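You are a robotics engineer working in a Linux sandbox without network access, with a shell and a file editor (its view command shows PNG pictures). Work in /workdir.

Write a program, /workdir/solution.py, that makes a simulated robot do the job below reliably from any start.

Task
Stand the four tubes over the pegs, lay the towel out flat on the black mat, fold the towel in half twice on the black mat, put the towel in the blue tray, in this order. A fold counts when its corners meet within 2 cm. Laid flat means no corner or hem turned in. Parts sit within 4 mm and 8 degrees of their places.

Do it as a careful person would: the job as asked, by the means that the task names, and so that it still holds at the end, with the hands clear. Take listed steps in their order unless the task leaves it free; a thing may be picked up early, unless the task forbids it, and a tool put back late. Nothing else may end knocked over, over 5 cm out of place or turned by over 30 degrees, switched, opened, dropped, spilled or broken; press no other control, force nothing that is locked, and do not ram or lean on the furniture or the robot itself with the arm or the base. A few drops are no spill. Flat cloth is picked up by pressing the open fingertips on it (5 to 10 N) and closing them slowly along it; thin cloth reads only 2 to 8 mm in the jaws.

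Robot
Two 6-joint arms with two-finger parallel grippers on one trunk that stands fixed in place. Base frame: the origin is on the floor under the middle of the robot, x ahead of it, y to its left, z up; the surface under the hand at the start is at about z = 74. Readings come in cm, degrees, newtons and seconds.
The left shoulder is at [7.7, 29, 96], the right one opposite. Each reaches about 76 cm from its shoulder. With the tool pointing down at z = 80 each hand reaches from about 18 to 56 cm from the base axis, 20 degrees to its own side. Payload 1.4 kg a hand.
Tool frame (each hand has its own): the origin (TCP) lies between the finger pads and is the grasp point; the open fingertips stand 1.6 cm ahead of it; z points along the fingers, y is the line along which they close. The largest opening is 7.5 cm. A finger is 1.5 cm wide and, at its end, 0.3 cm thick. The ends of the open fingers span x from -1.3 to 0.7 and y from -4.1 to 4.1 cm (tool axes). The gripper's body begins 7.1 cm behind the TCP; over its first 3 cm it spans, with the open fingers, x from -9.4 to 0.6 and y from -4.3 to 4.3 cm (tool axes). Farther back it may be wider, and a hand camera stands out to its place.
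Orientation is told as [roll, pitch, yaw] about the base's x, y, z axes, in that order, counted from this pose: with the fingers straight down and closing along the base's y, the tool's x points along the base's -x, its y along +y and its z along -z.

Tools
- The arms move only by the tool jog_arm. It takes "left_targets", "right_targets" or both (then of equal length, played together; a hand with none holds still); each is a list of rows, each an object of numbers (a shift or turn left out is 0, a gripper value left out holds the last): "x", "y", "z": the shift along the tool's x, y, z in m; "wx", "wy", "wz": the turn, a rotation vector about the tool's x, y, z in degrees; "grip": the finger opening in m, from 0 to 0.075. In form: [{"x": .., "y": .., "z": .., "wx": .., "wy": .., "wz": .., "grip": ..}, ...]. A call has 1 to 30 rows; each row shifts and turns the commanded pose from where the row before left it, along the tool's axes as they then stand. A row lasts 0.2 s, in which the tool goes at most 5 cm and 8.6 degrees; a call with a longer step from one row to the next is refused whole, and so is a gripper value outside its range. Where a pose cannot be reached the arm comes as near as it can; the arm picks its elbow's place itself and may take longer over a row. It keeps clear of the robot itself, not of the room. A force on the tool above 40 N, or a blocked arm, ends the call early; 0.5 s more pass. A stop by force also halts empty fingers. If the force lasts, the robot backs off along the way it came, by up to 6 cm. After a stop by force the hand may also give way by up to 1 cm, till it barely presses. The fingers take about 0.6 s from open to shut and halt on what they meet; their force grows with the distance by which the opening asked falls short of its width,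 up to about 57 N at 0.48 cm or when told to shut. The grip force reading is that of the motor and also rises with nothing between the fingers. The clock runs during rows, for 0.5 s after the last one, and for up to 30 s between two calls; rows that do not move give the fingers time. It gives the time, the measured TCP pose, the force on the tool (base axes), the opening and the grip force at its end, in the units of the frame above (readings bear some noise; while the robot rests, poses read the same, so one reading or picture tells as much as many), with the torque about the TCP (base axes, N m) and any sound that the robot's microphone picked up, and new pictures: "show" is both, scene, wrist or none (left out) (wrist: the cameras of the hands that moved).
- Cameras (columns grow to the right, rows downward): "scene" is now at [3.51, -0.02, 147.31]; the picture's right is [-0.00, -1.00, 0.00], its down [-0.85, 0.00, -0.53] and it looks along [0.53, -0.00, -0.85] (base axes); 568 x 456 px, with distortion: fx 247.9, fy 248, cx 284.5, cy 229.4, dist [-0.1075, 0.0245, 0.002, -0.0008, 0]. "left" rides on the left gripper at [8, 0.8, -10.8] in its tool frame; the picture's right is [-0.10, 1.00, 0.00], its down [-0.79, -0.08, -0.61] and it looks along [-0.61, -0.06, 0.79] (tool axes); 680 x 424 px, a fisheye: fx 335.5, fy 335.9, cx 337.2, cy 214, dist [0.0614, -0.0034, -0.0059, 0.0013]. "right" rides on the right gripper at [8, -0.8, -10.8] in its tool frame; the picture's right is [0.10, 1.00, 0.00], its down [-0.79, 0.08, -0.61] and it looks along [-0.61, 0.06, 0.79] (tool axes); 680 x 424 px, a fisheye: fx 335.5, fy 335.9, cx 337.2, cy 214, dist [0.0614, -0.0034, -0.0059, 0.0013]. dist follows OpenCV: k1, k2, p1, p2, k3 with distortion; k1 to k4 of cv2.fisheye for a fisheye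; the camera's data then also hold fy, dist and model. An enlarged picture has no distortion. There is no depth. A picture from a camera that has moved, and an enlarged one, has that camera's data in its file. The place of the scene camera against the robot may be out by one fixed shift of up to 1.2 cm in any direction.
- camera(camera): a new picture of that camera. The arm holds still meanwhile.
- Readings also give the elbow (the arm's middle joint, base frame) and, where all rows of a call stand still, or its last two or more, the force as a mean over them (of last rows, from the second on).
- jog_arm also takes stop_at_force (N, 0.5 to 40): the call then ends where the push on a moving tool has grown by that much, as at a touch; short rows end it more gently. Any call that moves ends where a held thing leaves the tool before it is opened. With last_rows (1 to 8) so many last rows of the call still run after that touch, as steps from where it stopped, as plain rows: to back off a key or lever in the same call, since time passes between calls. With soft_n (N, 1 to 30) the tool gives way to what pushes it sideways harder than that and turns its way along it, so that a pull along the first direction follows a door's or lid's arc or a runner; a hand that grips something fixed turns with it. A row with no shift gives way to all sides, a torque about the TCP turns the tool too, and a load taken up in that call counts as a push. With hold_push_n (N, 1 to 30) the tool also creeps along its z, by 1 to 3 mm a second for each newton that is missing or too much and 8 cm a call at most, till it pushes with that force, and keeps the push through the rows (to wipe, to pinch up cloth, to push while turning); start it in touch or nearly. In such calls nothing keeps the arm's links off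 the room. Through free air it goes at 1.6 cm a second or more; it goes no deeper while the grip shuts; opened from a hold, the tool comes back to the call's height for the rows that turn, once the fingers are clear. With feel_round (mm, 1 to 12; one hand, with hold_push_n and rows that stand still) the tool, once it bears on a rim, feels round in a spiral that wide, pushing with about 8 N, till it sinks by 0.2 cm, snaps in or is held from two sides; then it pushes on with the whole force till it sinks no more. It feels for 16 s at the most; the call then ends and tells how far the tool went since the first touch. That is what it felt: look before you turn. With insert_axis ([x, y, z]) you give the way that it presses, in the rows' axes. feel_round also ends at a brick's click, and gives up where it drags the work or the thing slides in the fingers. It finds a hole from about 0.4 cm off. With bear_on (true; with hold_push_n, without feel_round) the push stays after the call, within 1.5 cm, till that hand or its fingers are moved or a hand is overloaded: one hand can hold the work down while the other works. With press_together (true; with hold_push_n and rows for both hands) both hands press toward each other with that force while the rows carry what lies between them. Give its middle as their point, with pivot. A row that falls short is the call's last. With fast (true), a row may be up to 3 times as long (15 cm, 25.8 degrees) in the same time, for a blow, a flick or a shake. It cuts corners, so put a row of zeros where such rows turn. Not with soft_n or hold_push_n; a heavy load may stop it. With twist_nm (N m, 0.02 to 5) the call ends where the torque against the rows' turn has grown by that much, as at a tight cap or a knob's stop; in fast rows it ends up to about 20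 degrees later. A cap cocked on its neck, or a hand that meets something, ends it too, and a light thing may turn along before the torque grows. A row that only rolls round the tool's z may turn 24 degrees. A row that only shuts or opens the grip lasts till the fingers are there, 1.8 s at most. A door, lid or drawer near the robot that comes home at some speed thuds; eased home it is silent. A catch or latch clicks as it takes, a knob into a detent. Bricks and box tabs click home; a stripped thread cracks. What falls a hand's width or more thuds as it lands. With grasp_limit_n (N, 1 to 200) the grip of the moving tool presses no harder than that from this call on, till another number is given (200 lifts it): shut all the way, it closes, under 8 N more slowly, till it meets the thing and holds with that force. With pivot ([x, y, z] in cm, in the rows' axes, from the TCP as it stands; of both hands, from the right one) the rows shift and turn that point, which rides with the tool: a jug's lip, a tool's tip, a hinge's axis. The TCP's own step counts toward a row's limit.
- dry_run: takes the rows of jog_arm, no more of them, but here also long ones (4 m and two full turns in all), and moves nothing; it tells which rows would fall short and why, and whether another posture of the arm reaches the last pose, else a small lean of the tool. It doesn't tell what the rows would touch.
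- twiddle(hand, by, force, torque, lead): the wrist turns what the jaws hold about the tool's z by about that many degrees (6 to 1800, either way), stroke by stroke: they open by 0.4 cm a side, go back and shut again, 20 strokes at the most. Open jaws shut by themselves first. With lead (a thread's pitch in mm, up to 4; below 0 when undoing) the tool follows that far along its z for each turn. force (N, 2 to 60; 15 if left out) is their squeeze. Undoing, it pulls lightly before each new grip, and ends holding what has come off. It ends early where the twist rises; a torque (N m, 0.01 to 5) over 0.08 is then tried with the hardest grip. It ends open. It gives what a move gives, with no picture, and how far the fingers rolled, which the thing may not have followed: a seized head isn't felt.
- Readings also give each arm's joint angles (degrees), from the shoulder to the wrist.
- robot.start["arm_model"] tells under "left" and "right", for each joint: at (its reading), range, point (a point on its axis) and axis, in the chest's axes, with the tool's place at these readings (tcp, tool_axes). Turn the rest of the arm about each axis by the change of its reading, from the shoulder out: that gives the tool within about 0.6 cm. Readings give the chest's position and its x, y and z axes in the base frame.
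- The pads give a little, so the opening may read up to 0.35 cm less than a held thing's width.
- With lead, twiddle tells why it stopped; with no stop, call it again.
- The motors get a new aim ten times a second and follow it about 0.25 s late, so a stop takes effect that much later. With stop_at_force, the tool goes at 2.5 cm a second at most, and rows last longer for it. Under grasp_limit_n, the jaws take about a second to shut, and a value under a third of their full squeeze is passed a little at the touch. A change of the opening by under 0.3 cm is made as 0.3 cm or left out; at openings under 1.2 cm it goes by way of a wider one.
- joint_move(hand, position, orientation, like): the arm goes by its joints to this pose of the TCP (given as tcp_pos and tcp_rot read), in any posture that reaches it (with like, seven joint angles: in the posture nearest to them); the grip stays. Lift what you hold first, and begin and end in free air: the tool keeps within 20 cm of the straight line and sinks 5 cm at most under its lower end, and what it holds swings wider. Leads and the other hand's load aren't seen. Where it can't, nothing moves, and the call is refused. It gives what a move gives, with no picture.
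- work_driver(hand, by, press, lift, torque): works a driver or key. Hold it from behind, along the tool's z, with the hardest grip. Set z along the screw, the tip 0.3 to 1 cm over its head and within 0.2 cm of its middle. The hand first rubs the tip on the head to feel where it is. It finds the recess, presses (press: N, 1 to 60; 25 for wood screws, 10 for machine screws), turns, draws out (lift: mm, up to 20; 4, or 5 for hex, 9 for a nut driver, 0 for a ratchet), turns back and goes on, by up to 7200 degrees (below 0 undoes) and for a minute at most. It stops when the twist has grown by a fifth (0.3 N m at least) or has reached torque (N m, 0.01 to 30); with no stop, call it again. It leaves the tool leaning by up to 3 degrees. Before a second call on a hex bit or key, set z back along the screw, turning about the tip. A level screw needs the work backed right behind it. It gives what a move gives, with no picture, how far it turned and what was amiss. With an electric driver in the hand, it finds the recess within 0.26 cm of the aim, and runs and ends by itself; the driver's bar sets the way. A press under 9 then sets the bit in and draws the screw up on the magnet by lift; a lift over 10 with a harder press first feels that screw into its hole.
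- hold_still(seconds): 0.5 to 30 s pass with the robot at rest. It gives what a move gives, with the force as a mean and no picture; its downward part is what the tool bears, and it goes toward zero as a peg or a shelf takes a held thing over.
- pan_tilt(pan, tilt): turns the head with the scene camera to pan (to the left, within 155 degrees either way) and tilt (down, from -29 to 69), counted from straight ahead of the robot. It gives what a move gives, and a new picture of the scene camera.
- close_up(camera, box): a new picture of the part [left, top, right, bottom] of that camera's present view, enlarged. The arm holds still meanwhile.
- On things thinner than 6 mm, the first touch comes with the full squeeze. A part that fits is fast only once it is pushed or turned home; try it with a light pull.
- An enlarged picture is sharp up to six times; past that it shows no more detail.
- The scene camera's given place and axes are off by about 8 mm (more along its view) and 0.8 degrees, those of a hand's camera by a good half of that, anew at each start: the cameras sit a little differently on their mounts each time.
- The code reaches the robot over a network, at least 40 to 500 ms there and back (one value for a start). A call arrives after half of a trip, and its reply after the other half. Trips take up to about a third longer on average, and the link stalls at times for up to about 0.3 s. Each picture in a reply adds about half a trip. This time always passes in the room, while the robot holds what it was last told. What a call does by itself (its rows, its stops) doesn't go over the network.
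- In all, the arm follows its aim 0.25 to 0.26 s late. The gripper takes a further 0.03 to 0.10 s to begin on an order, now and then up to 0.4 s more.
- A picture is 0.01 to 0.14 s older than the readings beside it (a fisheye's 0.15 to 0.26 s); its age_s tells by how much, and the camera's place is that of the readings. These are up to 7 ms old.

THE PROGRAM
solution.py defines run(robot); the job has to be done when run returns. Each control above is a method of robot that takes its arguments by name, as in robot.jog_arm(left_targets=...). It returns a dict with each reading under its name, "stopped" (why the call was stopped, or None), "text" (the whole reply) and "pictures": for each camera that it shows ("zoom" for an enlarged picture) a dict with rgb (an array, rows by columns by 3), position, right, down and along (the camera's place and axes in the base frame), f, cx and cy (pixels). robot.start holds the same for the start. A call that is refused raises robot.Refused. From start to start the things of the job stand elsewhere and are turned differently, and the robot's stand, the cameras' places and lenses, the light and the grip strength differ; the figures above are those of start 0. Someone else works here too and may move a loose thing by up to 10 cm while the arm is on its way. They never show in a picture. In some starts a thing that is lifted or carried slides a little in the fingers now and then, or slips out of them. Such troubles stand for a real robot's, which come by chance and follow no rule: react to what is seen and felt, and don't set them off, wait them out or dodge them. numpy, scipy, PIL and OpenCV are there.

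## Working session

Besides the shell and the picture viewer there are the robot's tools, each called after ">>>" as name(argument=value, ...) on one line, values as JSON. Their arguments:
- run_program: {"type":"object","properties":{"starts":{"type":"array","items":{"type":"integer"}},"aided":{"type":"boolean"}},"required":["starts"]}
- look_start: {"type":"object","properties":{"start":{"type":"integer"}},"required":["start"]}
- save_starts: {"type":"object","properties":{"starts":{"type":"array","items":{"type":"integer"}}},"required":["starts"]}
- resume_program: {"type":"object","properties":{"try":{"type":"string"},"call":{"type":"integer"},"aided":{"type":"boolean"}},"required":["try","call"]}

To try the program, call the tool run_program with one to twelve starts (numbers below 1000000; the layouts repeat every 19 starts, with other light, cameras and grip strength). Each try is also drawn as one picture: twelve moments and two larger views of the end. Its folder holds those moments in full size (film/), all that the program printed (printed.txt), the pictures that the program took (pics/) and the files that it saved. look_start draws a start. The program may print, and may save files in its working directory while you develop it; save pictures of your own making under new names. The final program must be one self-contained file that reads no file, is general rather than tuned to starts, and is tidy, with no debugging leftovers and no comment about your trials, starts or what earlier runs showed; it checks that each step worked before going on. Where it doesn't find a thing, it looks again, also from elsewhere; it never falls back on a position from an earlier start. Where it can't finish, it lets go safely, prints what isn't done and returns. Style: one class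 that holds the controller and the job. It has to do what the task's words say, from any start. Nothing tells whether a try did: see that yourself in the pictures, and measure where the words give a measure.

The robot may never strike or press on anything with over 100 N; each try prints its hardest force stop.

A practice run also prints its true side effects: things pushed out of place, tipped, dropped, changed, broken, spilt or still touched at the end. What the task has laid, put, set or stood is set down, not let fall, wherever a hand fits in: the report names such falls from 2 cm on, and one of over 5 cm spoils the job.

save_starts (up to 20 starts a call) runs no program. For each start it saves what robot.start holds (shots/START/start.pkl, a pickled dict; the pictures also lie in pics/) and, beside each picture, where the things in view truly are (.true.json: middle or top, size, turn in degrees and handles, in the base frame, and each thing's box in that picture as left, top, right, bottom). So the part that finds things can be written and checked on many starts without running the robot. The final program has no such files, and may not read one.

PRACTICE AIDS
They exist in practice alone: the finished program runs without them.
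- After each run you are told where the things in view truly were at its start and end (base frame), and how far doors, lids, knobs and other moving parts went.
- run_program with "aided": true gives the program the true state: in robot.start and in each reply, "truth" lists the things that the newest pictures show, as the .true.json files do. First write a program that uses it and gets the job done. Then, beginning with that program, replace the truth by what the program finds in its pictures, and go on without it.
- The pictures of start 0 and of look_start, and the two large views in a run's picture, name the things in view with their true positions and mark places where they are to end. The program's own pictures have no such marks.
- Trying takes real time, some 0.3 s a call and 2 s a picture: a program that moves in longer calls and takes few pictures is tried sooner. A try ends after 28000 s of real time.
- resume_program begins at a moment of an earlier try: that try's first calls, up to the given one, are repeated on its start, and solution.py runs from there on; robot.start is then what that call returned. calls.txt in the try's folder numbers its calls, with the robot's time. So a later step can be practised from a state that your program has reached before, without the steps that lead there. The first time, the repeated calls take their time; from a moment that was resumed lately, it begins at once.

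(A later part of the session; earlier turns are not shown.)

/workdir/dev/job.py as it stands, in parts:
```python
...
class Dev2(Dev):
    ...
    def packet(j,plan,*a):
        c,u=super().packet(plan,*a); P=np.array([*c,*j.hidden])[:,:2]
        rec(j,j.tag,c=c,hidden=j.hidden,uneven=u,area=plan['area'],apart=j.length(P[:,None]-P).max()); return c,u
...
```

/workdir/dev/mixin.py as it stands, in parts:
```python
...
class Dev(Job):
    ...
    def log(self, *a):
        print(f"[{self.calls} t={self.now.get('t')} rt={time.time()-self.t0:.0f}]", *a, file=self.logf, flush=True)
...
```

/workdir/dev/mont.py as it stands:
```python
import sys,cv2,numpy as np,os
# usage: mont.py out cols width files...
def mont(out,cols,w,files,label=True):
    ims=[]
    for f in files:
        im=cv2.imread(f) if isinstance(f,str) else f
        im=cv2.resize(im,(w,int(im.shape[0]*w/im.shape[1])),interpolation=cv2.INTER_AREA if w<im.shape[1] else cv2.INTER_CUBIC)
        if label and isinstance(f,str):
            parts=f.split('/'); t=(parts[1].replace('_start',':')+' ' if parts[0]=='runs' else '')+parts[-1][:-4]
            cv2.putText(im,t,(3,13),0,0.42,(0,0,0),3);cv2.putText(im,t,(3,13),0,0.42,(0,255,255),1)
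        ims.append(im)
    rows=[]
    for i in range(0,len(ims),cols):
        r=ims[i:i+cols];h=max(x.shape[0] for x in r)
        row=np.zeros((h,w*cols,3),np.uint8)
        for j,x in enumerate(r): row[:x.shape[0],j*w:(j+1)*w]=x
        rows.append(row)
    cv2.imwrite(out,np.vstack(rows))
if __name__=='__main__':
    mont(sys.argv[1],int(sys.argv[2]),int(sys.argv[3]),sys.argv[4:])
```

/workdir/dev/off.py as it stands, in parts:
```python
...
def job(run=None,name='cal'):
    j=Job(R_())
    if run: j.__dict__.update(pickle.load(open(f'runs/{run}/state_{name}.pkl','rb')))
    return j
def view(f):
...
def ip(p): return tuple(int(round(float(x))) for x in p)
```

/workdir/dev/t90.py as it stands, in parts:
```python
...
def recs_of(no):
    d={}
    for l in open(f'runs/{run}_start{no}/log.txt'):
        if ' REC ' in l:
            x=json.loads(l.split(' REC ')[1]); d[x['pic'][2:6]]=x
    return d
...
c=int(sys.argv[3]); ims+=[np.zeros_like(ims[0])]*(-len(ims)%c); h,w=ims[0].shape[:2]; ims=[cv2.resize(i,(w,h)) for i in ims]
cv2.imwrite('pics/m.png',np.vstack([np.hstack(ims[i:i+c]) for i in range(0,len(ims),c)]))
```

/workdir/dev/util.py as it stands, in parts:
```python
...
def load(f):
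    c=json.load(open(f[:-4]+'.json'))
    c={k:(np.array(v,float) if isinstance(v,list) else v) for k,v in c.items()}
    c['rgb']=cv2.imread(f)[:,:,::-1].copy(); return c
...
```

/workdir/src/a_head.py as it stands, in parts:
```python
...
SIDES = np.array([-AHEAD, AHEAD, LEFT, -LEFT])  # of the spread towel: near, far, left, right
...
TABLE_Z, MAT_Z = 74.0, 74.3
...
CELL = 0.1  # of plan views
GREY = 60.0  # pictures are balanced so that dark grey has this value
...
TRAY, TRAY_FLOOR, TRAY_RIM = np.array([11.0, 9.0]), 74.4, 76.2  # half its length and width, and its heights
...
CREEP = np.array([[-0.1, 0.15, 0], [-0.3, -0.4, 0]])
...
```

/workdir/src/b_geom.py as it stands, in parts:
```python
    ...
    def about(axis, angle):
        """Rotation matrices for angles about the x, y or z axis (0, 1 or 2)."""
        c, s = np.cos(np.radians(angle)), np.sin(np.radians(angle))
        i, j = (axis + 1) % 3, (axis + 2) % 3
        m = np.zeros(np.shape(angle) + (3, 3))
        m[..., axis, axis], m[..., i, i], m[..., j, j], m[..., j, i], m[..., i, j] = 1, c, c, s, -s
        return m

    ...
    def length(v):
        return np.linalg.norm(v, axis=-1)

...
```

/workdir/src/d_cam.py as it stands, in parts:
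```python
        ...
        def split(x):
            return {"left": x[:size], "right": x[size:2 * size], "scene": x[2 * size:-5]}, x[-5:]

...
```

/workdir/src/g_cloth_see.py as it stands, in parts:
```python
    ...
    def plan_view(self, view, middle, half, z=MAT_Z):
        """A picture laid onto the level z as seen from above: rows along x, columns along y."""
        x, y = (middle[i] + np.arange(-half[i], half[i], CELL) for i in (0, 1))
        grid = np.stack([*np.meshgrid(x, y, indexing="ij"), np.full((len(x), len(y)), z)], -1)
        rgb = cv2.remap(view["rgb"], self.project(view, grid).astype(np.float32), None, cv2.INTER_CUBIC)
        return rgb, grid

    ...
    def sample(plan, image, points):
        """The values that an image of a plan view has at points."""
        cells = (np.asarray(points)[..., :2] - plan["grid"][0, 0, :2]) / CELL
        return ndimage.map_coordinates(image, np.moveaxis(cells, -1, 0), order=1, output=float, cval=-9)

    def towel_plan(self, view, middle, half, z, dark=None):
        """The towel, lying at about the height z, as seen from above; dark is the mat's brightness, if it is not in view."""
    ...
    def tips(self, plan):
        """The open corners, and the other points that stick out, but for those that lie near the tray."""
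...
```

```bash
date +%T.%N; cd /workdir; for r in 130 132 141 147; do echo $r; grep -h -m2 ' REC ' runs/${r}_*/log.txt | head -2 | cut -c1-400; done; ls runs | cut -d_ -f1 | sort | uniq -c | tail -25 | tr '\n' ' '
```

```text
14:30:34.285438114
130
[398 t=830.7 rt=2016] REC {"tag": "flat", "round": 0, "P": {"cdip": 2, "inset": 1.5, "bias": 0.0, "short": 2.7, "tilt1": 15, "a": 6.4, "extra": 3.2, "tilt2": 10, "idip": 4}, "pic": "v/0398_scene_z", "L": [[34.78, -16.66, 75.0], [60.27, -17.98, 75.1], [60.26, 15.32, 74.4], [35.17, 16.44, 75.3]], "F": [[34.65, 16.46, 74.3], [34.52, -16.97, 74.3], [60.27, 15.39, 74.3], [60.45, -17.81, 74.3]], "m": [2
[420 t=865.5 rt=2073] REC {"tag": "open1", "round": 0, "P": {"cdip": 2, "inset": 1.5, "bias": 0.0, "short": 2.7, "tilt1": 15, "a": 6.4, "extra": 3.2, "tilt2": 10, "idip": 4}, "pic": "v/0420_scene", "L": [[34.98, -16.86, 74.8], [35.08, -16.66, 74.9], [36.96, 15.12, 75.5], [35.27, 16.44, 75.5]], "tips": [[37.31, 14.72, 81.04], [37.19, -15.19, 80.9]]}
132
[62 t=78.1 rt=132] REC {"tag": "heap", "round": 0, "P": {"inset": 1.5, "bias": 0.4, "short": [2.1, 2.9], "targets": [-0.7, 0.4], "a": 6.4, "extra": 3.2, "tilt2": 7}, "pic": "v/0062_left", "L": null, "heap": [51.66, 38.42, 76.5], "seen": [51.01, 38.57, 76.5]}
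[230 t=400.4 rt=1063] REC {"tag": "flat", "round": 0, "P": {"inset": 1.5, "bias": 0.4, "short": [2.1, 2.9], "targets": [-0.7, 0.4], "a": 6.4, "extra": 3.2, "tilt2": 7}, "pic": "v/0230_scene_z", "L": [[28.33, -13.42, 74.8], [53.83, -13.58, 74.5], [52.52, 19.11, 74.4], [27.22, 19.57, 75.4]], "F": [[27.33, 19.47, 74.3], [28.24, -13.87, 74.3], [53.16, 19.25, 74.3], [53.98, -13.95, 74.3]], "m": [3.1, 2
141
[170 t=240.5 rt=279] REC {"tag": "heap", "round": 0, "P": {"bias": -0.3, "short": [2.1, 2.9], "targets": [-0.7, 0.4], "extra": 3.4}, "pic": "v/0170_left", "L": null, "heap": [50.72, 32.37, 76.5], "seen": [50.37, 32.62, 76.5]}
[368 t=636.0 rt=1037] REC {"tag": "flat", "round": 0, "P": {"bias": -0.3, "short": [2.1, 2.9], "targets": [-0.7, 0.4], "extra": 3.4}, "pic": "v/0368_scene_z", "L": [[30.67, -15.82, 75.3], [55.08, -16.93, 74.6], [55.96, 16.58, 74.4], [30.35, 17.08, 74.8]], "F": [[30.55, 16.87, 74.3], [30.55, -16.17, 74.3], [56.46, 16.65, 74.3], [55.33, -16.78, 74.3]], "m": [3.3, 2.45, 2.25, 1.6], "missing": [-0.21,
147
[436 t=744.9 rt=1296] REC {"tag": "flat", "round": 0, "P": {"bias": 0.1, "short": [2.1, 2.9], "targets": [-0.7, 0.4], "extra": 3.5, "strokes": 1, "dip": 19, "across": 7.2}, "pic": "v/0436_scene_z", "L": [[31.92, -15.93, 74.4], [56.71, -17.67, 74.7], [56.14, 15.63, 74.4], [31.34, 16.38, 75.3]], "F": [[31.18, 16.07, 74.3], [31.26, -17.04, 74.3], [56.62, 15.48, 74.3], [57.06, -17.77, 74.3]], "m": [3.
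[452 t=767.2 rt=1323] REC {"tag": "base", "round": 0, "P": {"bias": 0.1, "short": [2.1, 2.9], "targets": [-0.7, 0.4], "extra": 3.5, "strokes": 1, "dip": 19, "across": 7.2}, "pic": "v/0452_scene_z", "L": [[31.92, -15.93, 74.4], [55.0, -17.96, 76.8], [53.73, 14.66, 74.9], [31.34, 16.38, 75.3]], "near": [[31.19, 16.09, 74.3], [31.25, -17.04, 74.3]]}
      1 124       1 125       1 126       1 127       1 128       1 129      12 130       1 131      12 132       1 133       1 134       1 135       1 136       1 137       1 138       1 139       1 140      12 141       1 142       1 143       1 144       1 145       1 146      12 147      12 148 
```

```bash
cd /workdir && cat > dev/t92.py <<'E'
import glob,json,numpy as np,sys
f=lambda v:'('+','.join(f'{x:4.1f}' for x in v)+')'
rows=[]
for run in sys.argv[1:]:
  for r in sorted(glob.glob(f'runs/{run}_*')):
    cur={}
    for l in open(r+'/log.txt'):
        if ' REC ' in l:
            x=json.loads(l.split(' REC ')[1]); cur.setdefault(x['round'],[]).append((float(l.split()[1][2:]),x))
    for k,xs in cur.items():
        tags=[x['tag'] for _,x in xs]
        i=[n for n,t in enumerate(tags) if t.startswith('fold2') or t.startswith('raw2')]
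        if not i: continue
        t,x=xs[i[0]]; 
        if x['L'] is None: continue
        L=np.array(x['L']); prev=[y for _,y in xs[:i[0]] if y['tag'].startswith('fold1') and y['L']]
        Lp=np.array(prev[-1]['L']) if prev else L*np.nan
        F=np.array([y for _,y in xs if y['tag']=='flat'][0]['F'])
        al=(F[1]-F[0]); al/=np.linalg.norm(al); aw=np.cross([0,0,1],al); B=np.array([aw,-al]).T
        lean=((F[2:]-F[:2]).mean(0))@-al
        rows.append((x['P'].get('a',6.4),r[5:8]+':'+r.split('start')[1]+'.'+str(k),x['tag'],x['pic'][2:6],int(t),*[f((L[n]-L[0])@B) for n in (1,2,3)],'pre',f((Lp[2]-Lp[3])@B),'lean',round(lean,1),{a:b for a,b in x['P'].items() if a in('extra','tilt2','bias','strokes','stroker')}))
for r in sorted(rows,key=lambda r:r[:2]): print(*r)
E
python3 dev/t92.py 130 132 141 147 148
```

```text
5.2 130:122.0 fold2 0291 486 (-1.5,-0.2) (10.6,18.5) (-0.3, 1.3) pre (21.2,-10.9) lean -1.0 {'bias': 0.0, 'extra': 3.2, 'tilt2': 20}
5.2 130:122.1 fold2 0465 741 (-0.4,-0.3) ( 1.8,-1.0) ( 0.4,-0.1) pre ( 1.2,-0.6) lean -0.4 {'bias': 0.0, 'extra': 3.2, 'tilt2': 0}
5.2 130:124.2 fold2 0764 1261 (-3.5, 0.7) (-1.0,-0.3) (-1.4, 1.8) pre (-0.6, 0.0) lean -0.5 {'bias': 0.0, 'extra': 3.2, 'tilt2': 20}
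5.2 130:125.1 fold2 0582 1212 (-1.7, 0.2) (-0.7,-1.4) (-1.2, 0.5) pre (-0.7, 0.1) lean 0.4 {'bias': 0.0, 'extra': 3.2, 'tilt2': 0}
5.2 130:126.0 fold2 0722 1441 ( 0.4, 0.7) ( 1.3,-2.5) ( 0.9, 0.2) pre (-0.8, 0.6) lean 0.9 {'bias': 0.0, 'extra': 3.2, 'tilt2': 10}
5.2 130:128.2 fold2 0542 869 ( 5.2, 1.0) (-0.1,-0.5) ( 1.3, 1.6) pre (-5.9,-0.7) lean 0.5 {'bias': 0.0, 'extra': 3.2, 'tilt2': 10}
5.2 130:129.1 fold2 0702 1151 (-0.8, 0.9) (-1.5, 1.2) (-0.3, 3.7) pre (-1.5, 0.7) lean 0.4 {'bias': 0.0, 'extra': 3.2, 'tilt2': 20}
5.2 130:130.0 fold2 0303 495 (-1.4,-0.7) ( 0.9,-0.9) (-0.2, 0.7) pre ( 0.2,-0.3) lean -0.5 {'bias': 0.0, 'extra': 3.2, 'tilt2': 0}
5.2 130:130.1 fold2 0738 1252 (-1.0, 1.8) ( 1.5,-1.5) (-0.6, 2.7) pre ( 0.7, 1.3) lean 0.7 {'bias': 0.0, 'extra': 3.2, 'tilt2': 10}
5.2 132:134.0 fold2 0519 1046 (-0.7,-2.4) (-0.6,-2.7) (-0.8,-1.6) pre (-1.0,-1.2) lean -0.8 {'bias': 0.4, 'extra': 3.2, 'tilt2': 7}
5.2 132:135.0 fold2 0297 525 ( 0.3,-1.4) (-0.1,-0.4) ( 0.9, 1.0) pre (-0.5,-1.0) lean -0.2 {'bias': 0.9, 'extra': 3.2, 'tilt2': 7}
5.2 132:138.0 fold2 0455 857 ( 1.1,-1.2) ( 0.1,-0.1) ( 1.8, 0.9) pre ( 0.3,-1.1) lean -0.5 {'bias': 0.4, 'extra': 3.2, 'tilt2': 0}
5.2 132:139.0 fold2 0491 1031 (-0.0,-1.4) (-0.9,-0.3) (-1.0, 0.8) pre (-1.2,-1.5) lean -0.7 {'bias': 0.9, 'extra': 3.2, 'tilt2': 0}
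5.2 132:141.1 fold2 0548 1030 ( 0.1,-1.1) (-1.1, 1.3) (-0.8, 1.6) pre (-0.9,-1.1) lean -0.8 {'bias': 0.4, 'extra': 3.2, 'tilt2': 0}
5.2 132:142.0 fold2 0397 749 (-0.4,-1.8) ( 0.4,-1.2) (-0.4, 0.5) pre (-0.9,-1.2) lean -0.8 {'bias': 0.4, 'extra': 3.2, 'tilt2': 7}
5.2 132:143.0 fold2 0371 634 (-0.3,-1.2) ( 0.1,-1.4) (-1.4, 1.4) pre ( 0.1,-1.9) lean -0.6 {'bias': 0.9, 'extra': 3.2, 'tilt2': 7}
6.4 130:120.0 fold2 0492 969 (-1.1, 0.1) (-0.4,-0.1) (-0.3, 1.1) pre (-0.2,-0.4) lean -0.9 {'bias': 0.0, 'extra': 3.2, 'tilt2': 10}
6.4 130:121.0 fold2 0402 675 (-0.2,-0.5) ( 1.5,-1.2) ( 2.4, 0.7) pre ( 0.4,-0.6) lean -0.6 {'bias': 0.0, 'extra': 3.2, 'tilt2': 0}
6.4 130:122.2 fold2 0721 1174 (-2.1, 2.4) (-0.6,-0.5) (-1.9, 3.4) pre ( 0.6, 1.4) lean 0.2 {'bias': 0.0, 'extra': 3.2, 'tilt2': 10}
6.4 130:124.0 fold2 0353 560 (-4.5, 0.4) (-1.7,-0.7) (-0.8, 0.4) pre (-1.4,-0.4) lean -0.4 {'bias': 0.0, 'extra': 3.2, 'tilt2': 0}
6.4 130:124.1 fold2 0491 788 (-0.3,-0.6) ( 1.6,-1.6) ( 0.0, 0.0) pre ( 0.6,-0.2) lean -0.7 {'bias': 0.0, 'extra': 3.2, 'tilt2': 10}
6.4 130:125.0 fold2 0379 775 (-0.6,-1.0) ( 1.2,-1.5) ( 1.4,-0.7) pre (-0.9,-0.7) lean -0.6 {'bias': 0.0, 'extra': 3.2, 'tilt2': 20}
6.4 130:128.0 fold2 0286 441 (-2.1,-0.0) (-0.2, 0.1) (-0.0, 2.0) pre (-1.3,-0.2) lean -0.8 {'bias': 0.0, 'extra': 3.2, 'tilt2': 20}
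6.4 130:129.0 fold2 0260 412 (-2.2, 1.2) ( 2.1,-1.8) ( 0.3,-0.0) pre ( 1.2, 0.5) lean -0.9 {'bias': 0.0, 'extra': 3.2, 'tilt2': 10}
6.4 130:131.6 fold2 0560 919 ( 0.1,-0.3) ( 1.7,-1.1) ( 3.1,-0.2) pre ( 0.8,-0.7) lean -0.9 {'bias': 0.0, 'extra': 3.2, 'tilt2': 20}
6.4 132:132.0 fold2 0335 545 (-0.0,-1.0) (-0.0,-1.5) (-0.6, 0.4) pre (-0.3,-1.4) lean -0.9 {'bias': 0.4, 'extra': 3.2, 'tilt2': 7}
6.4 132:132.1 fold2 0585 959 (-0.3,-1.5) ( 0.2,-1.1) ( 0.3,-0.7) pre (-1.0,-2.1) lean -0.8 {'bias': 0.9, 'extra': 3.2, 'tilt2': 0}
6.4 132:133.0 fold2 0287 494 (-0.3,-0.9) ( 0.1,-0.4) (-0.1, 0.3) pre (-0.5,-1.3) lean -0.5 {'bias': 0.9, 'extra': 3.2, 'tilt2': 7}
6.4 132:136.0 fold2 0378 658 ( 0.2,-0.4) ( 5.9, 3.4) ( 1.7,-0.5) pre (-0.7,-0.7) lean -0.5 {'bias': 0.4, 'extra': 3.2, 'tilt2': 0}
6.4 132:136.1 fold2 0784 1366 ( 0.5,-0.9) ( 1.8,-0.6) ( 0.9,-0.9) pre (-0.4,-1.3) lean -1.0 {'bias': 0.9, 'extra': 3.2, 'tilt2': 7}
6.4 132:140.0 fold2 0307 559 ( 0.2,-1.0) ( 1.4, 0.7) (-1.2, 1.1) pre (-0.6,-1.0) lean -0.5 {'bias': 0.4, 'extra': 3.2, 'tilt2': 7}
6.4 132:140.1 fold2 0599 1058 ( 0.2,-1.6) (-0.4,-0.3) ( 1.2, 1.8) pre (-0.9,-1.3) lean -0.6 {'bias': 0.9, 'extra': 3.2, 'tilt2': 0}
6.4 132:141.0 fold2 0293 526 ( 0.3,-1.9) (-0.0, 0.6) ( 0.6, 1.9) pre (-0.5,-1.5) lean -0.5 {'bias': 0.9, 'extra': 3.2, 'tilt2': 7}
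6.4 132:143.1 fold2 0731 1249 ( 0.4,-1.3) (-0.6, 0.5) (-0.5, 0.9) pre (-0.1,-1.1) lean -0.7 {'bias': 0.4, 'extra': 3.2, 'tilt2': 7}
6.4 141:144.0 fold2 0480 798 ( 0.5,-0.2) ( 2.5, 0.2) (-0.4, 0.5) pre (-0.4,-1.1) lean -0.4 {'bias': -0.3, 'extra': 3.4}
6.4 141:144.1 fold2 0812 1340 ( 0.4,-1.1) ( 0.8,-1.0) ( 0.3,-0.6) pre ( 0.1,-1.6) lean -0.8 {'bias': 0.1, 'extra': 3.4}
6.4 141:145.1 fold2 0693 1326 ( 0.1,-1.0) ( 0.6, 0.7) ( 0.8, 1.2) pre (-0.5,-1.2) lean -0.9 {'bias': -0.3, 'extra': 3.4}
6.4 141:146.0 fold2 0538 865 ( 0.3,-1.1) (-0.2,-0.6) ( 1.9, 0.3) pre (-0.6,-1.0) lean -0.5 {'bias': -0.3, 'extra': 3.4}
6.4 141:146.1 fold2 0789 1267 (-0.3,-0.4) (-0.3,-0.2) ( 1.5, 0.7) pre (-0.8,-1.2) lean -1.2 {'bias': 0.1, 'extra': 3.4}
6.4 141:148.0 fold2 0446 708 (-0.7,-0.4) ( 0.7,-1.2) ( 0.2, 1.5) pre (-0.2, 0.8) lean -0.6 {'bias': -0.3, 'extra': 3.4}
6.4 141:149.1 fold2 0642 1049 (-0.3,-1.2) ( 4.3, 2.1) (-0.4, 1.1) pre ( 0.3,-0.3) lean -0.5 {'bias': -0.3, 'extra': 3.4}
6.4 141:150.0 fold2 0510 981 ( 0.3,-0.6) (-0.1,-1.7) (-0.2,-0.6) pre (-0.4,-1.2) lean -0.5 {'bias': -0.3, 'extra': 3.4}
6.4 141:151.0 fold2 0392 635 ( 0.7, 0.2) (-1.1,-0.9) (-0.4, 1.4) pre (-1.2,-0.1) lean 0.1 {'bias': 0.1, 'extra': 3.4}
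6.4 141:151.1 fold2 0695 1169 ( 0.0,-0.6) (-0.3,-0.0) ( 0.9, 0.4) pre ( 0.4,-0.4) lean -0.8 {'bias': -0.3, 'extra': 3.4}
6.4 141:152.0 fold2 0690 1144 (-0.0,-1.0) ( 0.4,-0.2) (-0.1,-0.2) pre ( 0.4,-2.1) lean -0.9 {'bias': -0.3, 'extra': 3.4}
6.4 141:153.0 fold2 0380 591 (-0.2,-1.3) ( 0.3,-1.1) ( 0.0, 0.7) pre (-0.4,-0.3) lean -0.4 {'bias': 0.1, 'extra': 3.4}
6.4 141:153.1 fold2 0757 1251 (-0.1,-0.6) ( 0.3, 0.3) (-0.4, 2.2) pre ( 0.2,-0.8) lean -0.9 {'bias': -0.3, 'extra': 3.4}
6.4 141:154.1 fold2 0616 1057 ( 0.8,-0.9) (-0.2, 1.0) (-0.7, 2.0) pre (-0.2,-2.0) lean -0.8 {'bias': 0.1, 'extra': 3.4}
6.4 141:155.0 fold2 0761 1599 (-0.1,-1.0) (-0.3,-0.8) ( 0.9, 0.5) pre (-0.0,-1.2) lean -0.6 {'bias': 0.1, 'extra': 3.4}
6.4 147:156.0 fold2 0523 876 (-0.6,-1.9) (-0.9,-0.2) (-4.0, 4.9) pre (-0.4,-1.0) lean -0.7 {'bias': 0.1, 'extra': 3.5, 'strokes': 1}
6.4 147:157.0 fold2 0594 1113 (-0.1,-0.9) (-0.5, 0.3) (-0.1, 0.3) pre (-1.1,-1.2) lean -0.8 {'bias': 0.1, 'extra': 4.0, 'strokes': 1}
6.4 147:158.0 fold2 0578 1017 ( 0.2,-1.0) ( 0.4,-0.7) ( 0.1, 0.1) pre ( 0.0,-1.5) lean -1.3 {'bias': 0.1, 'extra': 3.5, 'strokes': 2}
6.4 147:159.0 fold2 0476 878 (-0.1,-1.0) (-0.4,-0.5) ( 1.2, 0.8) pre (-0.8,-0.9) lean -0.5 {'bias': 0.1, 'extra': 4.0, 'strokes': 2}
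6.4 147:160.0 fold2 0410 661 (-0.7,-0.1) ( 0.5,-1.4) (-0.1, 0.3) pre (-0.0,-0.9) lean -0.8 {'bias': 0.1, 'extra': 3.5, 'strokes': 1}
6.4 147:160.1 fold2 0912 1555 (-0.2,-0.6) ( 0.5,-1.1) (-0.0, 0.9) pre (-0.1,-0.8) lean -0.5 {'bias': 0.1, 'extra': 4.0, 'strokes': 1}
6.4 147:161.0 fold2 0444 762 ( 0.5,-1.3) (-1.3,-0.3) (-1.1, 0.5) pre (-0.3,-0.7) lean -0.8 {'bias': 0.1, 'extra': 4.0, 'strokes': 1}
6.4 147:162.0 fold2 0546 871 ( 0.8,-1.4) (-0.5,-1.2) (-0.5,-0.5) pre (-0.4,-1.1) lean -0.5 {'bias': 0.1, 'extra': 3.5, 'strokes': 2}
6.4 147:162.1 fold2 0956 1550 ( 0.2,-1.0) (-0.4,-0.3) (-0.8,-0.0) pre (-0.1,-1.0) lean -0.6 {'bias': 0.1, 'extra': 4.0, 'strokes': 2}
6.4 147:163.1 fold2 0848 1377 ( 0.5,-0.9) ( 1.7,-1.3) (-0.6, 1.0) pre ( 0.7,-2.8) lean -1.1 {'bias': 0.1, 'extra': 3.5, 'strokes': 1}
6.4 147:164.0 fold2 0524 876 (-0.0,-1.2) (-0.5, 2.1) ( 1.6, 7.2) pre (-0.5,-0.6) lean -0.6 {'bias': 0.1, 'extra': 3.5, 'strokes': 1}
6.4 147:165.0 fold2 0654 1035 ( 0.5,-1.0) (-1.0, 0.2) (-0.9,-0.3) pre (-0.9,-1.8) lean -0.3 {'bias': 0.1, 'extra': 4.0, 'strokes': 1}
6.4 147:167.0 fold2 0578 916 ( 0.4, 0.3) ( 0.6,-2.6) ( 0.5, 1.1) pre (-1.1, 0.2) lean 0.2 {'bias': 0.1, 'extra': 4.0, 'strokes': 2}
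6.4 148:168.0 fold2 0584 1134 ( 0.6,-1.2) (-0.2, 0.8) (-0.6, 1.8) pre (-0.5,-1.2) lean -0.5 {'stroker': 'left'}
6.4 148:168.1 fold2 1202 2438 ( 0.5,-1.2) ( 0.2,-0.2) ( 2.5, 0.4) pre (-0.2,-0.8) lean -1.2 {'stroker': 'right'}
6.4 148:169.0 fold2 0584 856 ( 0.4,-1.2) (-0.3, 0.3) ( 0.8, 0.2) pre (-0.6,-1.7) lean -1.0 {'stroker': 'right'}
6.4 148:170.0 fold2 0726 1237 (-0.2,-0.4) ( 0.0,-0.9) (-0.4, 0.5) pre (-0.4,-0.5) lean -0.6 {'stroker': 'left'}
6.4 148:170.1 fold2 0988 1669 ( 0.4,-1.5) ( 2.4, 1.0) ( 0.3, 0.4) pre (-0.3,-1.1) lean -0.7 {'stroker': 'right'}
6.4 148:171.0 fold2 0769 1258 (-0.2,-0.8) (-0.5, 0.0) ( 0.1, 0.2) pre (-0.1,-1.0) lean -0.6 {'stroker': 'right'}
6.4 148:172.0 fold2 0447 668 (-0.2,-1.2) ( 0.6,-1.0) ( 1.0, 1.1) pre (-0.2,-0.7) lean -0.9 {'stroker': 'left'}
6.4 148:172.1 fold2 0747 1151 ( 0.3,-1.0) ( 0.4,-1.2) (-0.1,-0.9) pre ( 0.0,-0.9) lean -0.5 {'stroker': 'right'}
6.4 148:173.0 fold2 0682 1351 ( 0.6,-0.8) ( 0.3,-0.4) ( 1.9, 0.2) pre (-0.2,-1.1) lean -0.5 {'stroker': 'right'}
6.4 148:173.1 fold2 0997 1954 ( 0.3,-1.1) (-0.2, 0.2) (-1.3, 1.6) pre ( 0.1,-0.9) lean -0.8 {'stroker': 'left'}
6.4 148:173.2 fold2 1295 2558 ( 0.5,-0.3) (-0.1,-0.2) ( 2.1, 0.4) pre (-0.6,-0.7) lean -1.2 {'stroker': 'right'}
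6.4 148:174.0 fold2 0476 770 ( 0.2,-0.5) (-0.0,-1.1) (-0.8, 0.1) pre (-0.3,-0.8) lean -0.5 {'stroker': 'left'}
6.4 148:175.0 fold2 0865 1576 (-0.3,-0.1) ( 0.5,-1.3) ( 0.5,-0.6) pre (-0.6,-1.1) lean -0.2 {'stroker': 'right'}
6.4 148:176.0 fold2 0519 1066 (-0.4,-1.1) (-1.2, 0.2) (-0.4, 1.1) pre (-0.5,-0.4) lean -0.7 {'stroker': 'left'}
6.4 148:177.0 fold2 0479 850 ( 0.0,-1.1) ( 0.1,-0.5) (-0.1, 0.5) pre (-0.4,-0.5) lean -0.7 {'stroker': 'right'}
6.4 148:178.0 fold2 0436 695 (-0.0,-0.8) (-0.2,-0.1) ( 1.6, 2.0) pre (-0.3,-0.7) lean -0.6 {'stroker': 'left'}
6.4 148:178.1 fold2 0739 1218 (-0.3,-0.6) ( 0.0, 4.7) ( 2.5, 6.8) pre (-0.2,-0.8) lean -0.5 {'stroker': 'right'}
6.4 148:178.2 fold2 1034 1717 ( 0.1,-0.6) (-1.1, 0.7) ( 0.6, 1.2) pre (-0.5,-0.7) lean -0.6 {'stroker': 'left'}
6.4 148:179.1 fold2 0550 1050 ( 0.0,-1.1) ( 0.7,-1.9) ( 2.0, 0.2) pre (-0.5,-0.6) lean -0.3 {'stroker': 'left'}
6.4 148:179.2 fold2 0812 1577 (-0.3,-0.6) ( 0.4,-1.9) (-0.2,-0.5) pre (-0.6,-0.5) lean -0.3 {'stroker': 'right'}
```

```bash
cd /workdir && cat dev/off.py && cat > dev/t93.py <<'E'
from off import *
ims=[]
def recs_of(run,no):
    d={}
    for l in open(f'runs/{run}_start{no}/log.txt'):
        if ' REC ' in l:
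            x=json.loads(l.split(' REC ')[1]); d[x['pic'][2:6]]=x
    return d
for item in sys.argv[1].split(','):
    run,no,pic=item.split(':'); x=recs_of(run,no)[pic]; j=job(f'{run}_start{no}','tubes' if os.path.exists(f'runs/{run}_start{no}/state_tubes.pkl') else 'cal'); v=view(f'runs/{run}_start{no}/'+x['pic']+'.png'); L=np.array(x['L'])
    import off; off.CELL=C=0.055; mid=L[0]+[6,8,0]; rgb,grid=j.plan_view(v,mid,(10,12),75.0); off.CELL=0.1
    im=np.clip(rgb[::-1,::-1,::-1]*0.9,0,255).astype(np.uint8).copy(); H,W=im.shape[:2]; P=lambda p: ip((W-1-(p[1]-grid[0,0,1])/C,H-1-(p[0]-grid[0,0,0])/C))
    for i,p in enumerate(L): cv2.circle(im,P(p),4,(255,0,0),1); cv2.putText(im,str(i+1),P(p),0,0.5,(255,128,0),1)
    cv2.putText(im,f"{item} a={x['P'].get('a',6.4)}",(3,16),0,0.6,(0,255,255),2); ims.append(im)
c=int(sys.argv[2]); ims+=[np.zeros_like(ims[0])]*(-len(ims)%c); h,w=ims[0].shape[:2]; ims=[cv2.resize(i,(w,h)) for i in ims]
cv2.imwrite('pics/m.png',np.vstack([np.hstack(ims[i:i+c]) for i in range(0,len(ims),c)]))
E
sed -i '1a import os' dev/t93.py; ls runs/132_start134; PYTHONPATH=dev python3 dev/t93.py 132:134:0519,132:135:0297,132:138:0455,132:139:0491,132:141:0548,132:142:0397,132:143:0371,130:122:0465,130:130:0303,148:178:0739,147:156:0523,147:164:0524 4
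```

```text
import sys,glob,json,os,pickle; sys.path.insert(0,'/workdir/dev'); os.chdir('/workdir')
from mont import mont
exec(''.join(open(f).read() for f in sorted(glob.glob('src/*.py'))))
np.set_printoptions(precision=2, suppress=True, linewidth=200)
class R_: start={'t':0}
def job(run=None,name='cal'):
    j=Job(R_())
    if run: j.__dict__.update(pickle.load(open(f'runs/{run}/state_{name}.pkl','rb')))
    return j
def view(f):
    f=f[:-4] if f.endswith(('.png','.pkl')) else f
    v=pickle.load(open(f+'.pkl','rb')); v['rgb']=cv2.imread(f+'.png')[:,:,::-1].copy(); v['name']=f
    if 'gain' not in v:
        o=sorted(glob.glob(os.path.dirname(f)+'/*_'+v['camera']+'.png'))
        if o:
            w=pickle.load(open(o[0][:-4]+'.pkl','rb')); w['rgb']=cv2.imread(o[0])[:,:,::-1]; v['gain']=GREY/job().own_grey(w)
        else: v['gain']=GREY/np.median(v['rgb'][v['rgb'].max(-1)<110],0)
    v['rgb']=(v['rgb']*v['gain']).astype(np.float32); return v
def truth(i):
    d={}
    for c in ['scene','left','right']:
        for o in json.load(open(f'/workdir/shots/{i%19}/pics/000_{c}.true.json'))['things']:
            o=dict(o);o.pop('box',None); d[json.dumps(o)]=o
    T={}
    for o in d.values(): T.setdefault(o['name'],[]).append(o)
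    return T
def bgr(v): return np.clip(v['rgb'][:,:,::-1],0,255).astype(np.uint8).copy()
def draw_plan(plan,corners=(),true=None,text=''):
    im=bgr(plan)[::-1,::-1].copy(); H,W=im.shape[:2]; P=lambda p: ip((W-1-(p[1]-plan['grid'][0,0,1])/CELL,H-1-(p[0]-plan['grid'][0,0,0])/CELL))
    cv2.drawContours(im,cv2.findContours(plan['cloth'][::-1,::-1].astype(np.uint8),cv2.RETR_LIST,cv2.CHAIN_APPROX_NONE)[0],-1,(0,160,0),1)
    for p in ([] if true is None else true): cv2.circle(im,P(p),4,(255,0,0),1)
    for c in corners:
        cv2.line(im,P(c['tip']),P(c['tip']+5*c['edges'][0]),(0,255,255),2); cv2.line(im,P(c['tip']),P(c['tip']+2.5*c['edges'][1]),(255,255,0),2)
        cv2.putText(im,f"{c['doubt']:.1f}/{c['missing']:.1f}",tuple(np.add(P(c['tip']),(-30,-6)).tolist()),0,0.5,(255,0,255),1)
    cv2.putText(im,text,(3,14),0,0.5,(0,255,255),1); return im
def ip(p): return tuple(int(round(float(x))) for x in p)
calls.txt
film
film.png
log.txt
pics
printed.txt
solution.py
state_cal.pkl
state_flat0.pkl
state_fold10.pkl
state_fold20.pkl
state_tray0.pkl
vTraceback (most recent call last):
  File "/workdir/dev/t93.py", line 1, in <module>
    from off import *
  File "/workdir/dev/off.py", line 2, in <module>
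    from mont import mont
  File "/workdir/dev/mont.py", line 1, in <module>
    import sys,cv2,numpy as np,os
ModuleNotFoundError: No module named 'cv2'
```

```bash
cd /workdir && python3 dev/t93.py 132:134:0519,132:135:0297,132:138:0455,132:139:0491,132:141:0548,132:142:0397,132:143:0371,130:122:0465,130:130:0303,148:178:0739,147:156:0523,147:164:0524 4
```

```text
(no output)
```

View /workdir/pics/m.png

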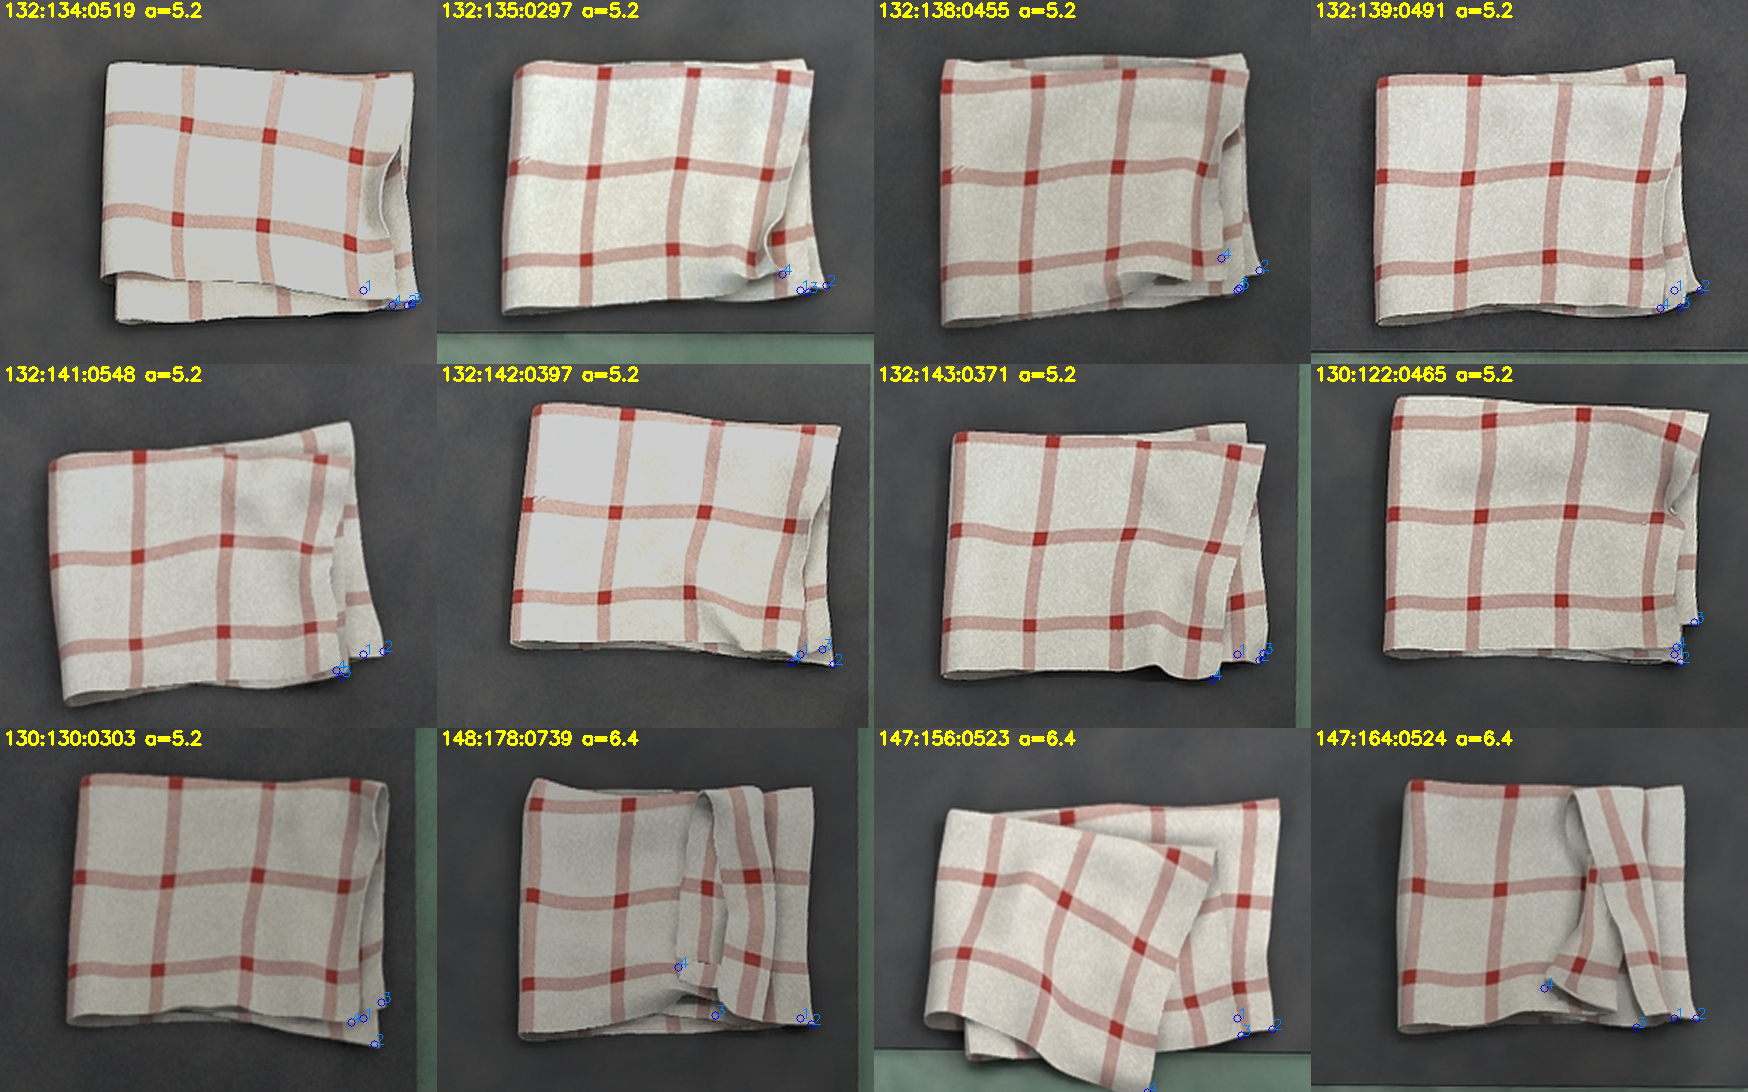

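```bash
cd /workdir && cat dev/t81.py; cat > dev/t94.py <<'E'
from off import *
# all packet pictures of 148 (mat and tray), 141, 147: cache plans
out=[]
for r in sorted(glob.glob('runs/14[178]_*')):
    run=r[5:]; j=job(run,'tubes' if os.path.exists(r+'/state_tubes.pkl') else 'cal'); mid=None
    for l in open(r+'/log.txt'):
        if ' REC ' not in l: continue
        x=json.loads(l.split(' REC ')[1])
        if x['tag']=='flat': m=np.array(x['m'])[[0,2]]; F=np.array(x['F'])
        if x['tag']=='fold1' and 'tips' in x: tips=np.array(x['tips'])
        if x['tag'] not in('fold2','tray') or x['L'] is None: continue
        L=np.array(x['L']); v=view(r+'/'+x['pic'])
        if x['tag']=='fold2':
            middle,half=j.mat[:2]+[3,0],j.mat[3:]+[6,2.5]; plan=j.towel_plan(v,middle,half,MAT_Z+0.7); outward=SIDES[[0,3]]; hidden=np.array([F[1],tips[1]])+CREEP
        else:
            if not os.path.exists(r+'/'+x['pic']+'.png') or not x['pic'].endswith('_z'): continue
            T=[t for t in v['truth'] if t['name']=='tray']
            plan=j.towel_plan(v,L.mean(0)*[1,1,0]+[4,4,0],(16,16),TRAY_FLOOR+0.7,GREY); hidden=np.zeros((0,3))
            if not plan['cloth'].any(): continue
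            P=plan['grid'][plan['cloth']]; (cx,cy),(w,h),ang=cv2.minAreaRect(P[:,:2].astype(np.float32)); ang=(ang+45)%90-45
            outward=SIDES[[0,3]]@j.about(2,ang).T
        out.append(dict(name=f"{run[:3]}:{run[9:]}:{x['pic'][2:6]}",tag=x['tag'],plan=plan,outward=outward,m=m,hidden=hidden,L=L))
pickle.dump(out,open('/tmp/packs.pkl','wb')); print(len(out))
E
time python3 dev/t94.py; ls -la /tmp/packs.pkl
```

```text
exec(open('/workdir/dev/off.py').read())
from recs import *
def pxy(L): return np.linalg.norm(L[:,None,:2]-L[:,:2],axis=2).max()
rows=[]; THR=0.47
for pat in sys.argv[1].split(','):
  for n,d in recs(pat):
    if 'fold2' not in d: continue
    m=d['flat']['m'][[0,2]]; F=d['flat']['F'].copy()
    if 'base' in d: F[:2]=d['base']['near']
    f1=[d[t] for t in ('fold1','fold11','fold12') if t in d][-1]
    for tag in ('fold2','fold21','fold22','fold23','pat','tray','tray2'):
        if tag not in d or d[tag]['L'] is None: continue
        b=d[tag]
        if 'scene' not in b['pic']: continue
        v=view(b['run']+'/'+b['pic']); j=job(b['run'].split('/')[-1],'cal'); L=b['L']
        if tag.startswith('tray'):
            if 'p' not in b: continue
            al=j.level(b['yaw']); out=np.array([np.cross(UP,al),-al]); plan=j.towel_plan(v,b['p'],(13,15),TRAY_FLOOR+0.7,GREY)
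        else:
            out=SIDES[[0,3]]; plan=j.towel_plan(v,j.mat[:2]+[3,0],j.mat[3:]+[6,2.5],MAT_Z+0.7)
        j.tucked=0; P,u=j.packet(plan,out,m)
        if tag.startswith('tray'): e=np.nan; S=P
        else: S=np.r_[P,[F[1]+0.3*LEFT]]
        rows.append((n,tag,pxy(L),pxy(S),pxy(P),u,j.tucked))
        print(f"{n} {tag:7} true {pxy(L):.1f} est {pxy(S):.1f} vis {pxy(P):.1f} uneven {u:.2f} tuck {j.tucked:.1f} {1000*j.fall:2.0f} tip err",f((P[0]-L[3])[:2]),'rim-tip',f((P[1]-P[0])[:2]),*[f((p-P[0])[:2])+f'{q:.2f}' for p,q in zip(P[2:],j.fills)],'area',round(plan['area']))
pickle.dump(rows,open('/tmp/rows.pkl','wb'))Traceback (most recent call last):
  File "/workdir/dev/t94.py", line 14, in <module>
    middle,half=j.mat[:2]+[3,0],j.mat[3:]+[6,2.5]; plan=j.towel_plan(v,middle,half,MAT_Z+0.7); outward=SIDES[[0,3]]; hidden=np.array([F[1],tips[1]])+CREEP
                                                                                                                                           ^^^^
NameError: name 'tips' is not defined

real	0m0.492s
user	0m0.647s
sys	0m0.051s
ls: cannot access '/tmp/packs.pkl': No such file or directory
```

```bash
cd /workdir && sed -i "s/        if x\['tag'\]=='fold1' and 'tips' in x: tips=np.array(x\['tips'\])/        if x['tag'].startswith('fold1') and x['L']: tips=np.array(x['tips']) if 'tips' in x else np.array(x['L'])[[2,1]]/" dev/t94.py && time python3 dev/t94.py && cat > dev/t95.py <<'E'
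from off import *
j=job(); f=lambda v:'('+','.join(f'{x:4.1f}' for x in v)+')'
rows=[]
for d in pickle.load(open('/tmp/packs.pkl','rb')):
    plan,L,o=d['plan'],d['L'],d['outward']; c,u=j.packet(plan,o,d['m'])
    if not u<1.6: continue
    filled=ndimage.gaussian_filter(plan['cloth'].astype(float),0.5/CELL); f2=ndimage.gaussian_filter(plan['cloth'].astype(float),0.25/CELL)
    for p in c[2:]:
        if j.length(p-c[1])<0.6: continue
        dist=j.length((L-p)[:,:2]); rows.append((dist.min(),d['name'],d['tag'],'L%d'%(dist.argmin()+1),'fill %.2f %.2f'%(j.sample(plan,filled,[p])[0],j.sample(plan,f2,[p])[0]),'from far',f((p-c[1])@o.T),'from tip',f((p-c[0])@o.T)))
for r in sorted(rows): print('%.1f'%r[0],*r[1:])
E
python3 dev/t95.py
```

```text
95
0.0 147:161:0444 fold2 L2 fill 0.29 0.35 from far (-1.8, 1.1) from tip (-1.7, 2.0)
0.0 148:178:1074 fold2 L2 fill 0.32 0.33 from far (-1.8, 0.9) from tip ( 0.1, 0.9)
0.0 147:157:0594 fold2 L3 fill 0.38 0.38 from far ( 0.5,-1.2) from tip ( 0.4,-0.1)
0.1 147:160:0410 fold2 L2 fill 0.28 0.34 from far ( 1.2,-1.3) from tip ( 0.9,-0.0)
0.1 141:148:0446 fold2 L3 fill 0.37 0.43 from far (-1.6, 0.9) from tip (-0.9, 2.7)
0.1 148:179:0563 fold2 L2 fill 0.34 0.37 from far ( 0.5,-0.8) from tip ( 0.6, 1.1)
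0.1 147:161:0502 tray L2 fill 0.36 0.43 from far (-1.5, 1.4) from tip (-1.6, 1.5)
0.1 148:178:1034 fold2 L3 fill 0.35 0.41 from far ( 1.2,-1.3) from tip ( 1.1, 0.4)
0.1 148:178:1048 fold2 L2 fill 0.33 0.36 from far (-1.1, 0.9) from tip (-0.2, 0.7)
0.1 148:178:1061 fold2 L2 fill 0.35 0.40 from far (-1.8, 0.9) from tip (-1.1, 1.5)
0.1 147:162:0956 fold2 L2 fill 0.33 0.35 from far (-0.9, 0.9) from tip (-0.7, 0.7)
0.1 148:170:0758 fold2 L4 fill 0.34 0.33 from far ( 0.4,-1.0) from tip (-0.0, 0.1)
0.1 148:170:0776 fold2 L4 fill 0.34 0.33 from far ( 0.4,-1.0) from tip (-0.0, 0.1)
0.1 148:179:0812 fold2 L2 fill 0.38 0.38 from far ( 0.4,-1.2) from tip (-0.0,-0.3)
0.2 148:179:0550 fold2 L2 fill 0.25 0.28 from far ( 0.7,-0.9) from tip ( 1.2, 0.8)
0.2 148:174:0496 tray L2 fill 0.37 0.42 from far (-1.1, 0.9) from tip (-1.0, 0.7)
0.2 148:173:0997 fold2 L4 fill 0.24 0.26 from far ( 1.3,-2.6) from tip ( 1.0,-0.4)
0.2 148:175:0865 fold2 L2 fill 0.33 0.34 from far ( 0.7,-1.3) from tip ( 0.9,-0.5)
0.2 148:175:0891 fold2 L2 fill 0.29 0.33 from far ( 0.5,-1.0) from tip ( 0.2,-0.0)
0.2 147:163:0848 fold2 L4 fill 0.26 0.30 from far ( 1.3,-2.3) from tip (-0.2, 0.1)
0.2 148:168:1229 fold2 L3 fill 0.37 0.40 from far ( 0.9,-1.3) from tip ( 1.5,-0.0)
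0.2 148:168:1242 fold2 L3 fill 0.34 0.40 from far ( 1.0,-1.3) from tip ( 1.6,-0.4)
0.3 148:176:0533 fold2 L3 fill 0.34 0.40 from far ( 1.0,-1.3) from tip ( 0.7,-0.2)
0.3 148:176:0567 tray L3 fill 0.33 0.34 from far ( 0.9,-1.0) from tip ( 0.3, 0.2)
0.3 148:176:0519 fold2 L3 fill 0.36 0.43 from far ( 0.9,-1.4) from tip ( 1.0, 0.6)
0.3 148:173:1011 fold2 L4 fill 0.26 0.29 from far ( 1.5,-2.3) from tip ( 1.2,-0.6)
0.3 148:176:0553 tray L3 fill 0.33 0.35 from far ( 1.0,-1.1) from tip ( 0.3, 0.2)
0.4 147:167:0578 fold2 L1 fill 0.28 0.34 from far ( 0.7,-2.6) from tip ( 0.5, 1.0)
0.4 148:173:1025 fold2 L4 fill 0.26 0.30 from far ( 1.7,-2.1) from tip ( 1.1,-0.7)
0.5 147:160:0443 tray L4 fill 0.31 0.39 from far ( 1.6,-3.7) from tip (-0.3, 0.2)
0.5 147:163:0919 tray L4 fill 0.33 0.39 from far ( 1.1,-1.6) from tip ( 0.0, 0.2)
0.6 147:167:0578 fold2 L4 fill 0.36 0.36 from far ( 0.6,-3.2) from tip ( 0.4, 0.4)
0.8 148:170:1022 tray L1 fill 0.37 0.37 from far ( 0.3,-1.7) from tip ( 0.2,-0.3)
1.1 141:151:0392 fold2 L4 fill 0.38 0.36 from far ( 0.0,-3.4) from tip ( 0.2,-0.9)
1.6 148:175:0878 fold2 L1 fill 0.25 0.34 from far ( 0.5,-2.8) from tip ( 0.3,-2.1)
1.6 141:145:0693 fold2 L4 fill 0.26 0.27 from far (-0.1,-3.4) from tip ( 0.6,-1.6)
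1.7 148:168:1215 fold2 L1 fill 0.38 0.35 from far ( 0.6,-2.8) from tip ( 2.5,-2.0)
1.9 148:179:0550 fold2 L1 fill 0.25 0.23 from far ( 0.9,-3.7) from tip ( 1.4,-2.0)
1.9 148:178:1048 fold2 L3 fill 0.24 0.32 from far ( 0.6,-1.7) from tip ( 1.5,-1.9)
2.8 148:179:0812 fold2 L1 fill 0.36 0.33 from far ( 0.5,-4.6) from tip ( 0.1,-3.7)
3.9 148:179:0563 fold2 L4 fill 0.28 0.31 from far ( 0.6,-5.8) from tip ( 0.7,-3.9)
real	0m8.185s
user	0m6.286s
sys	0m2.127s
```

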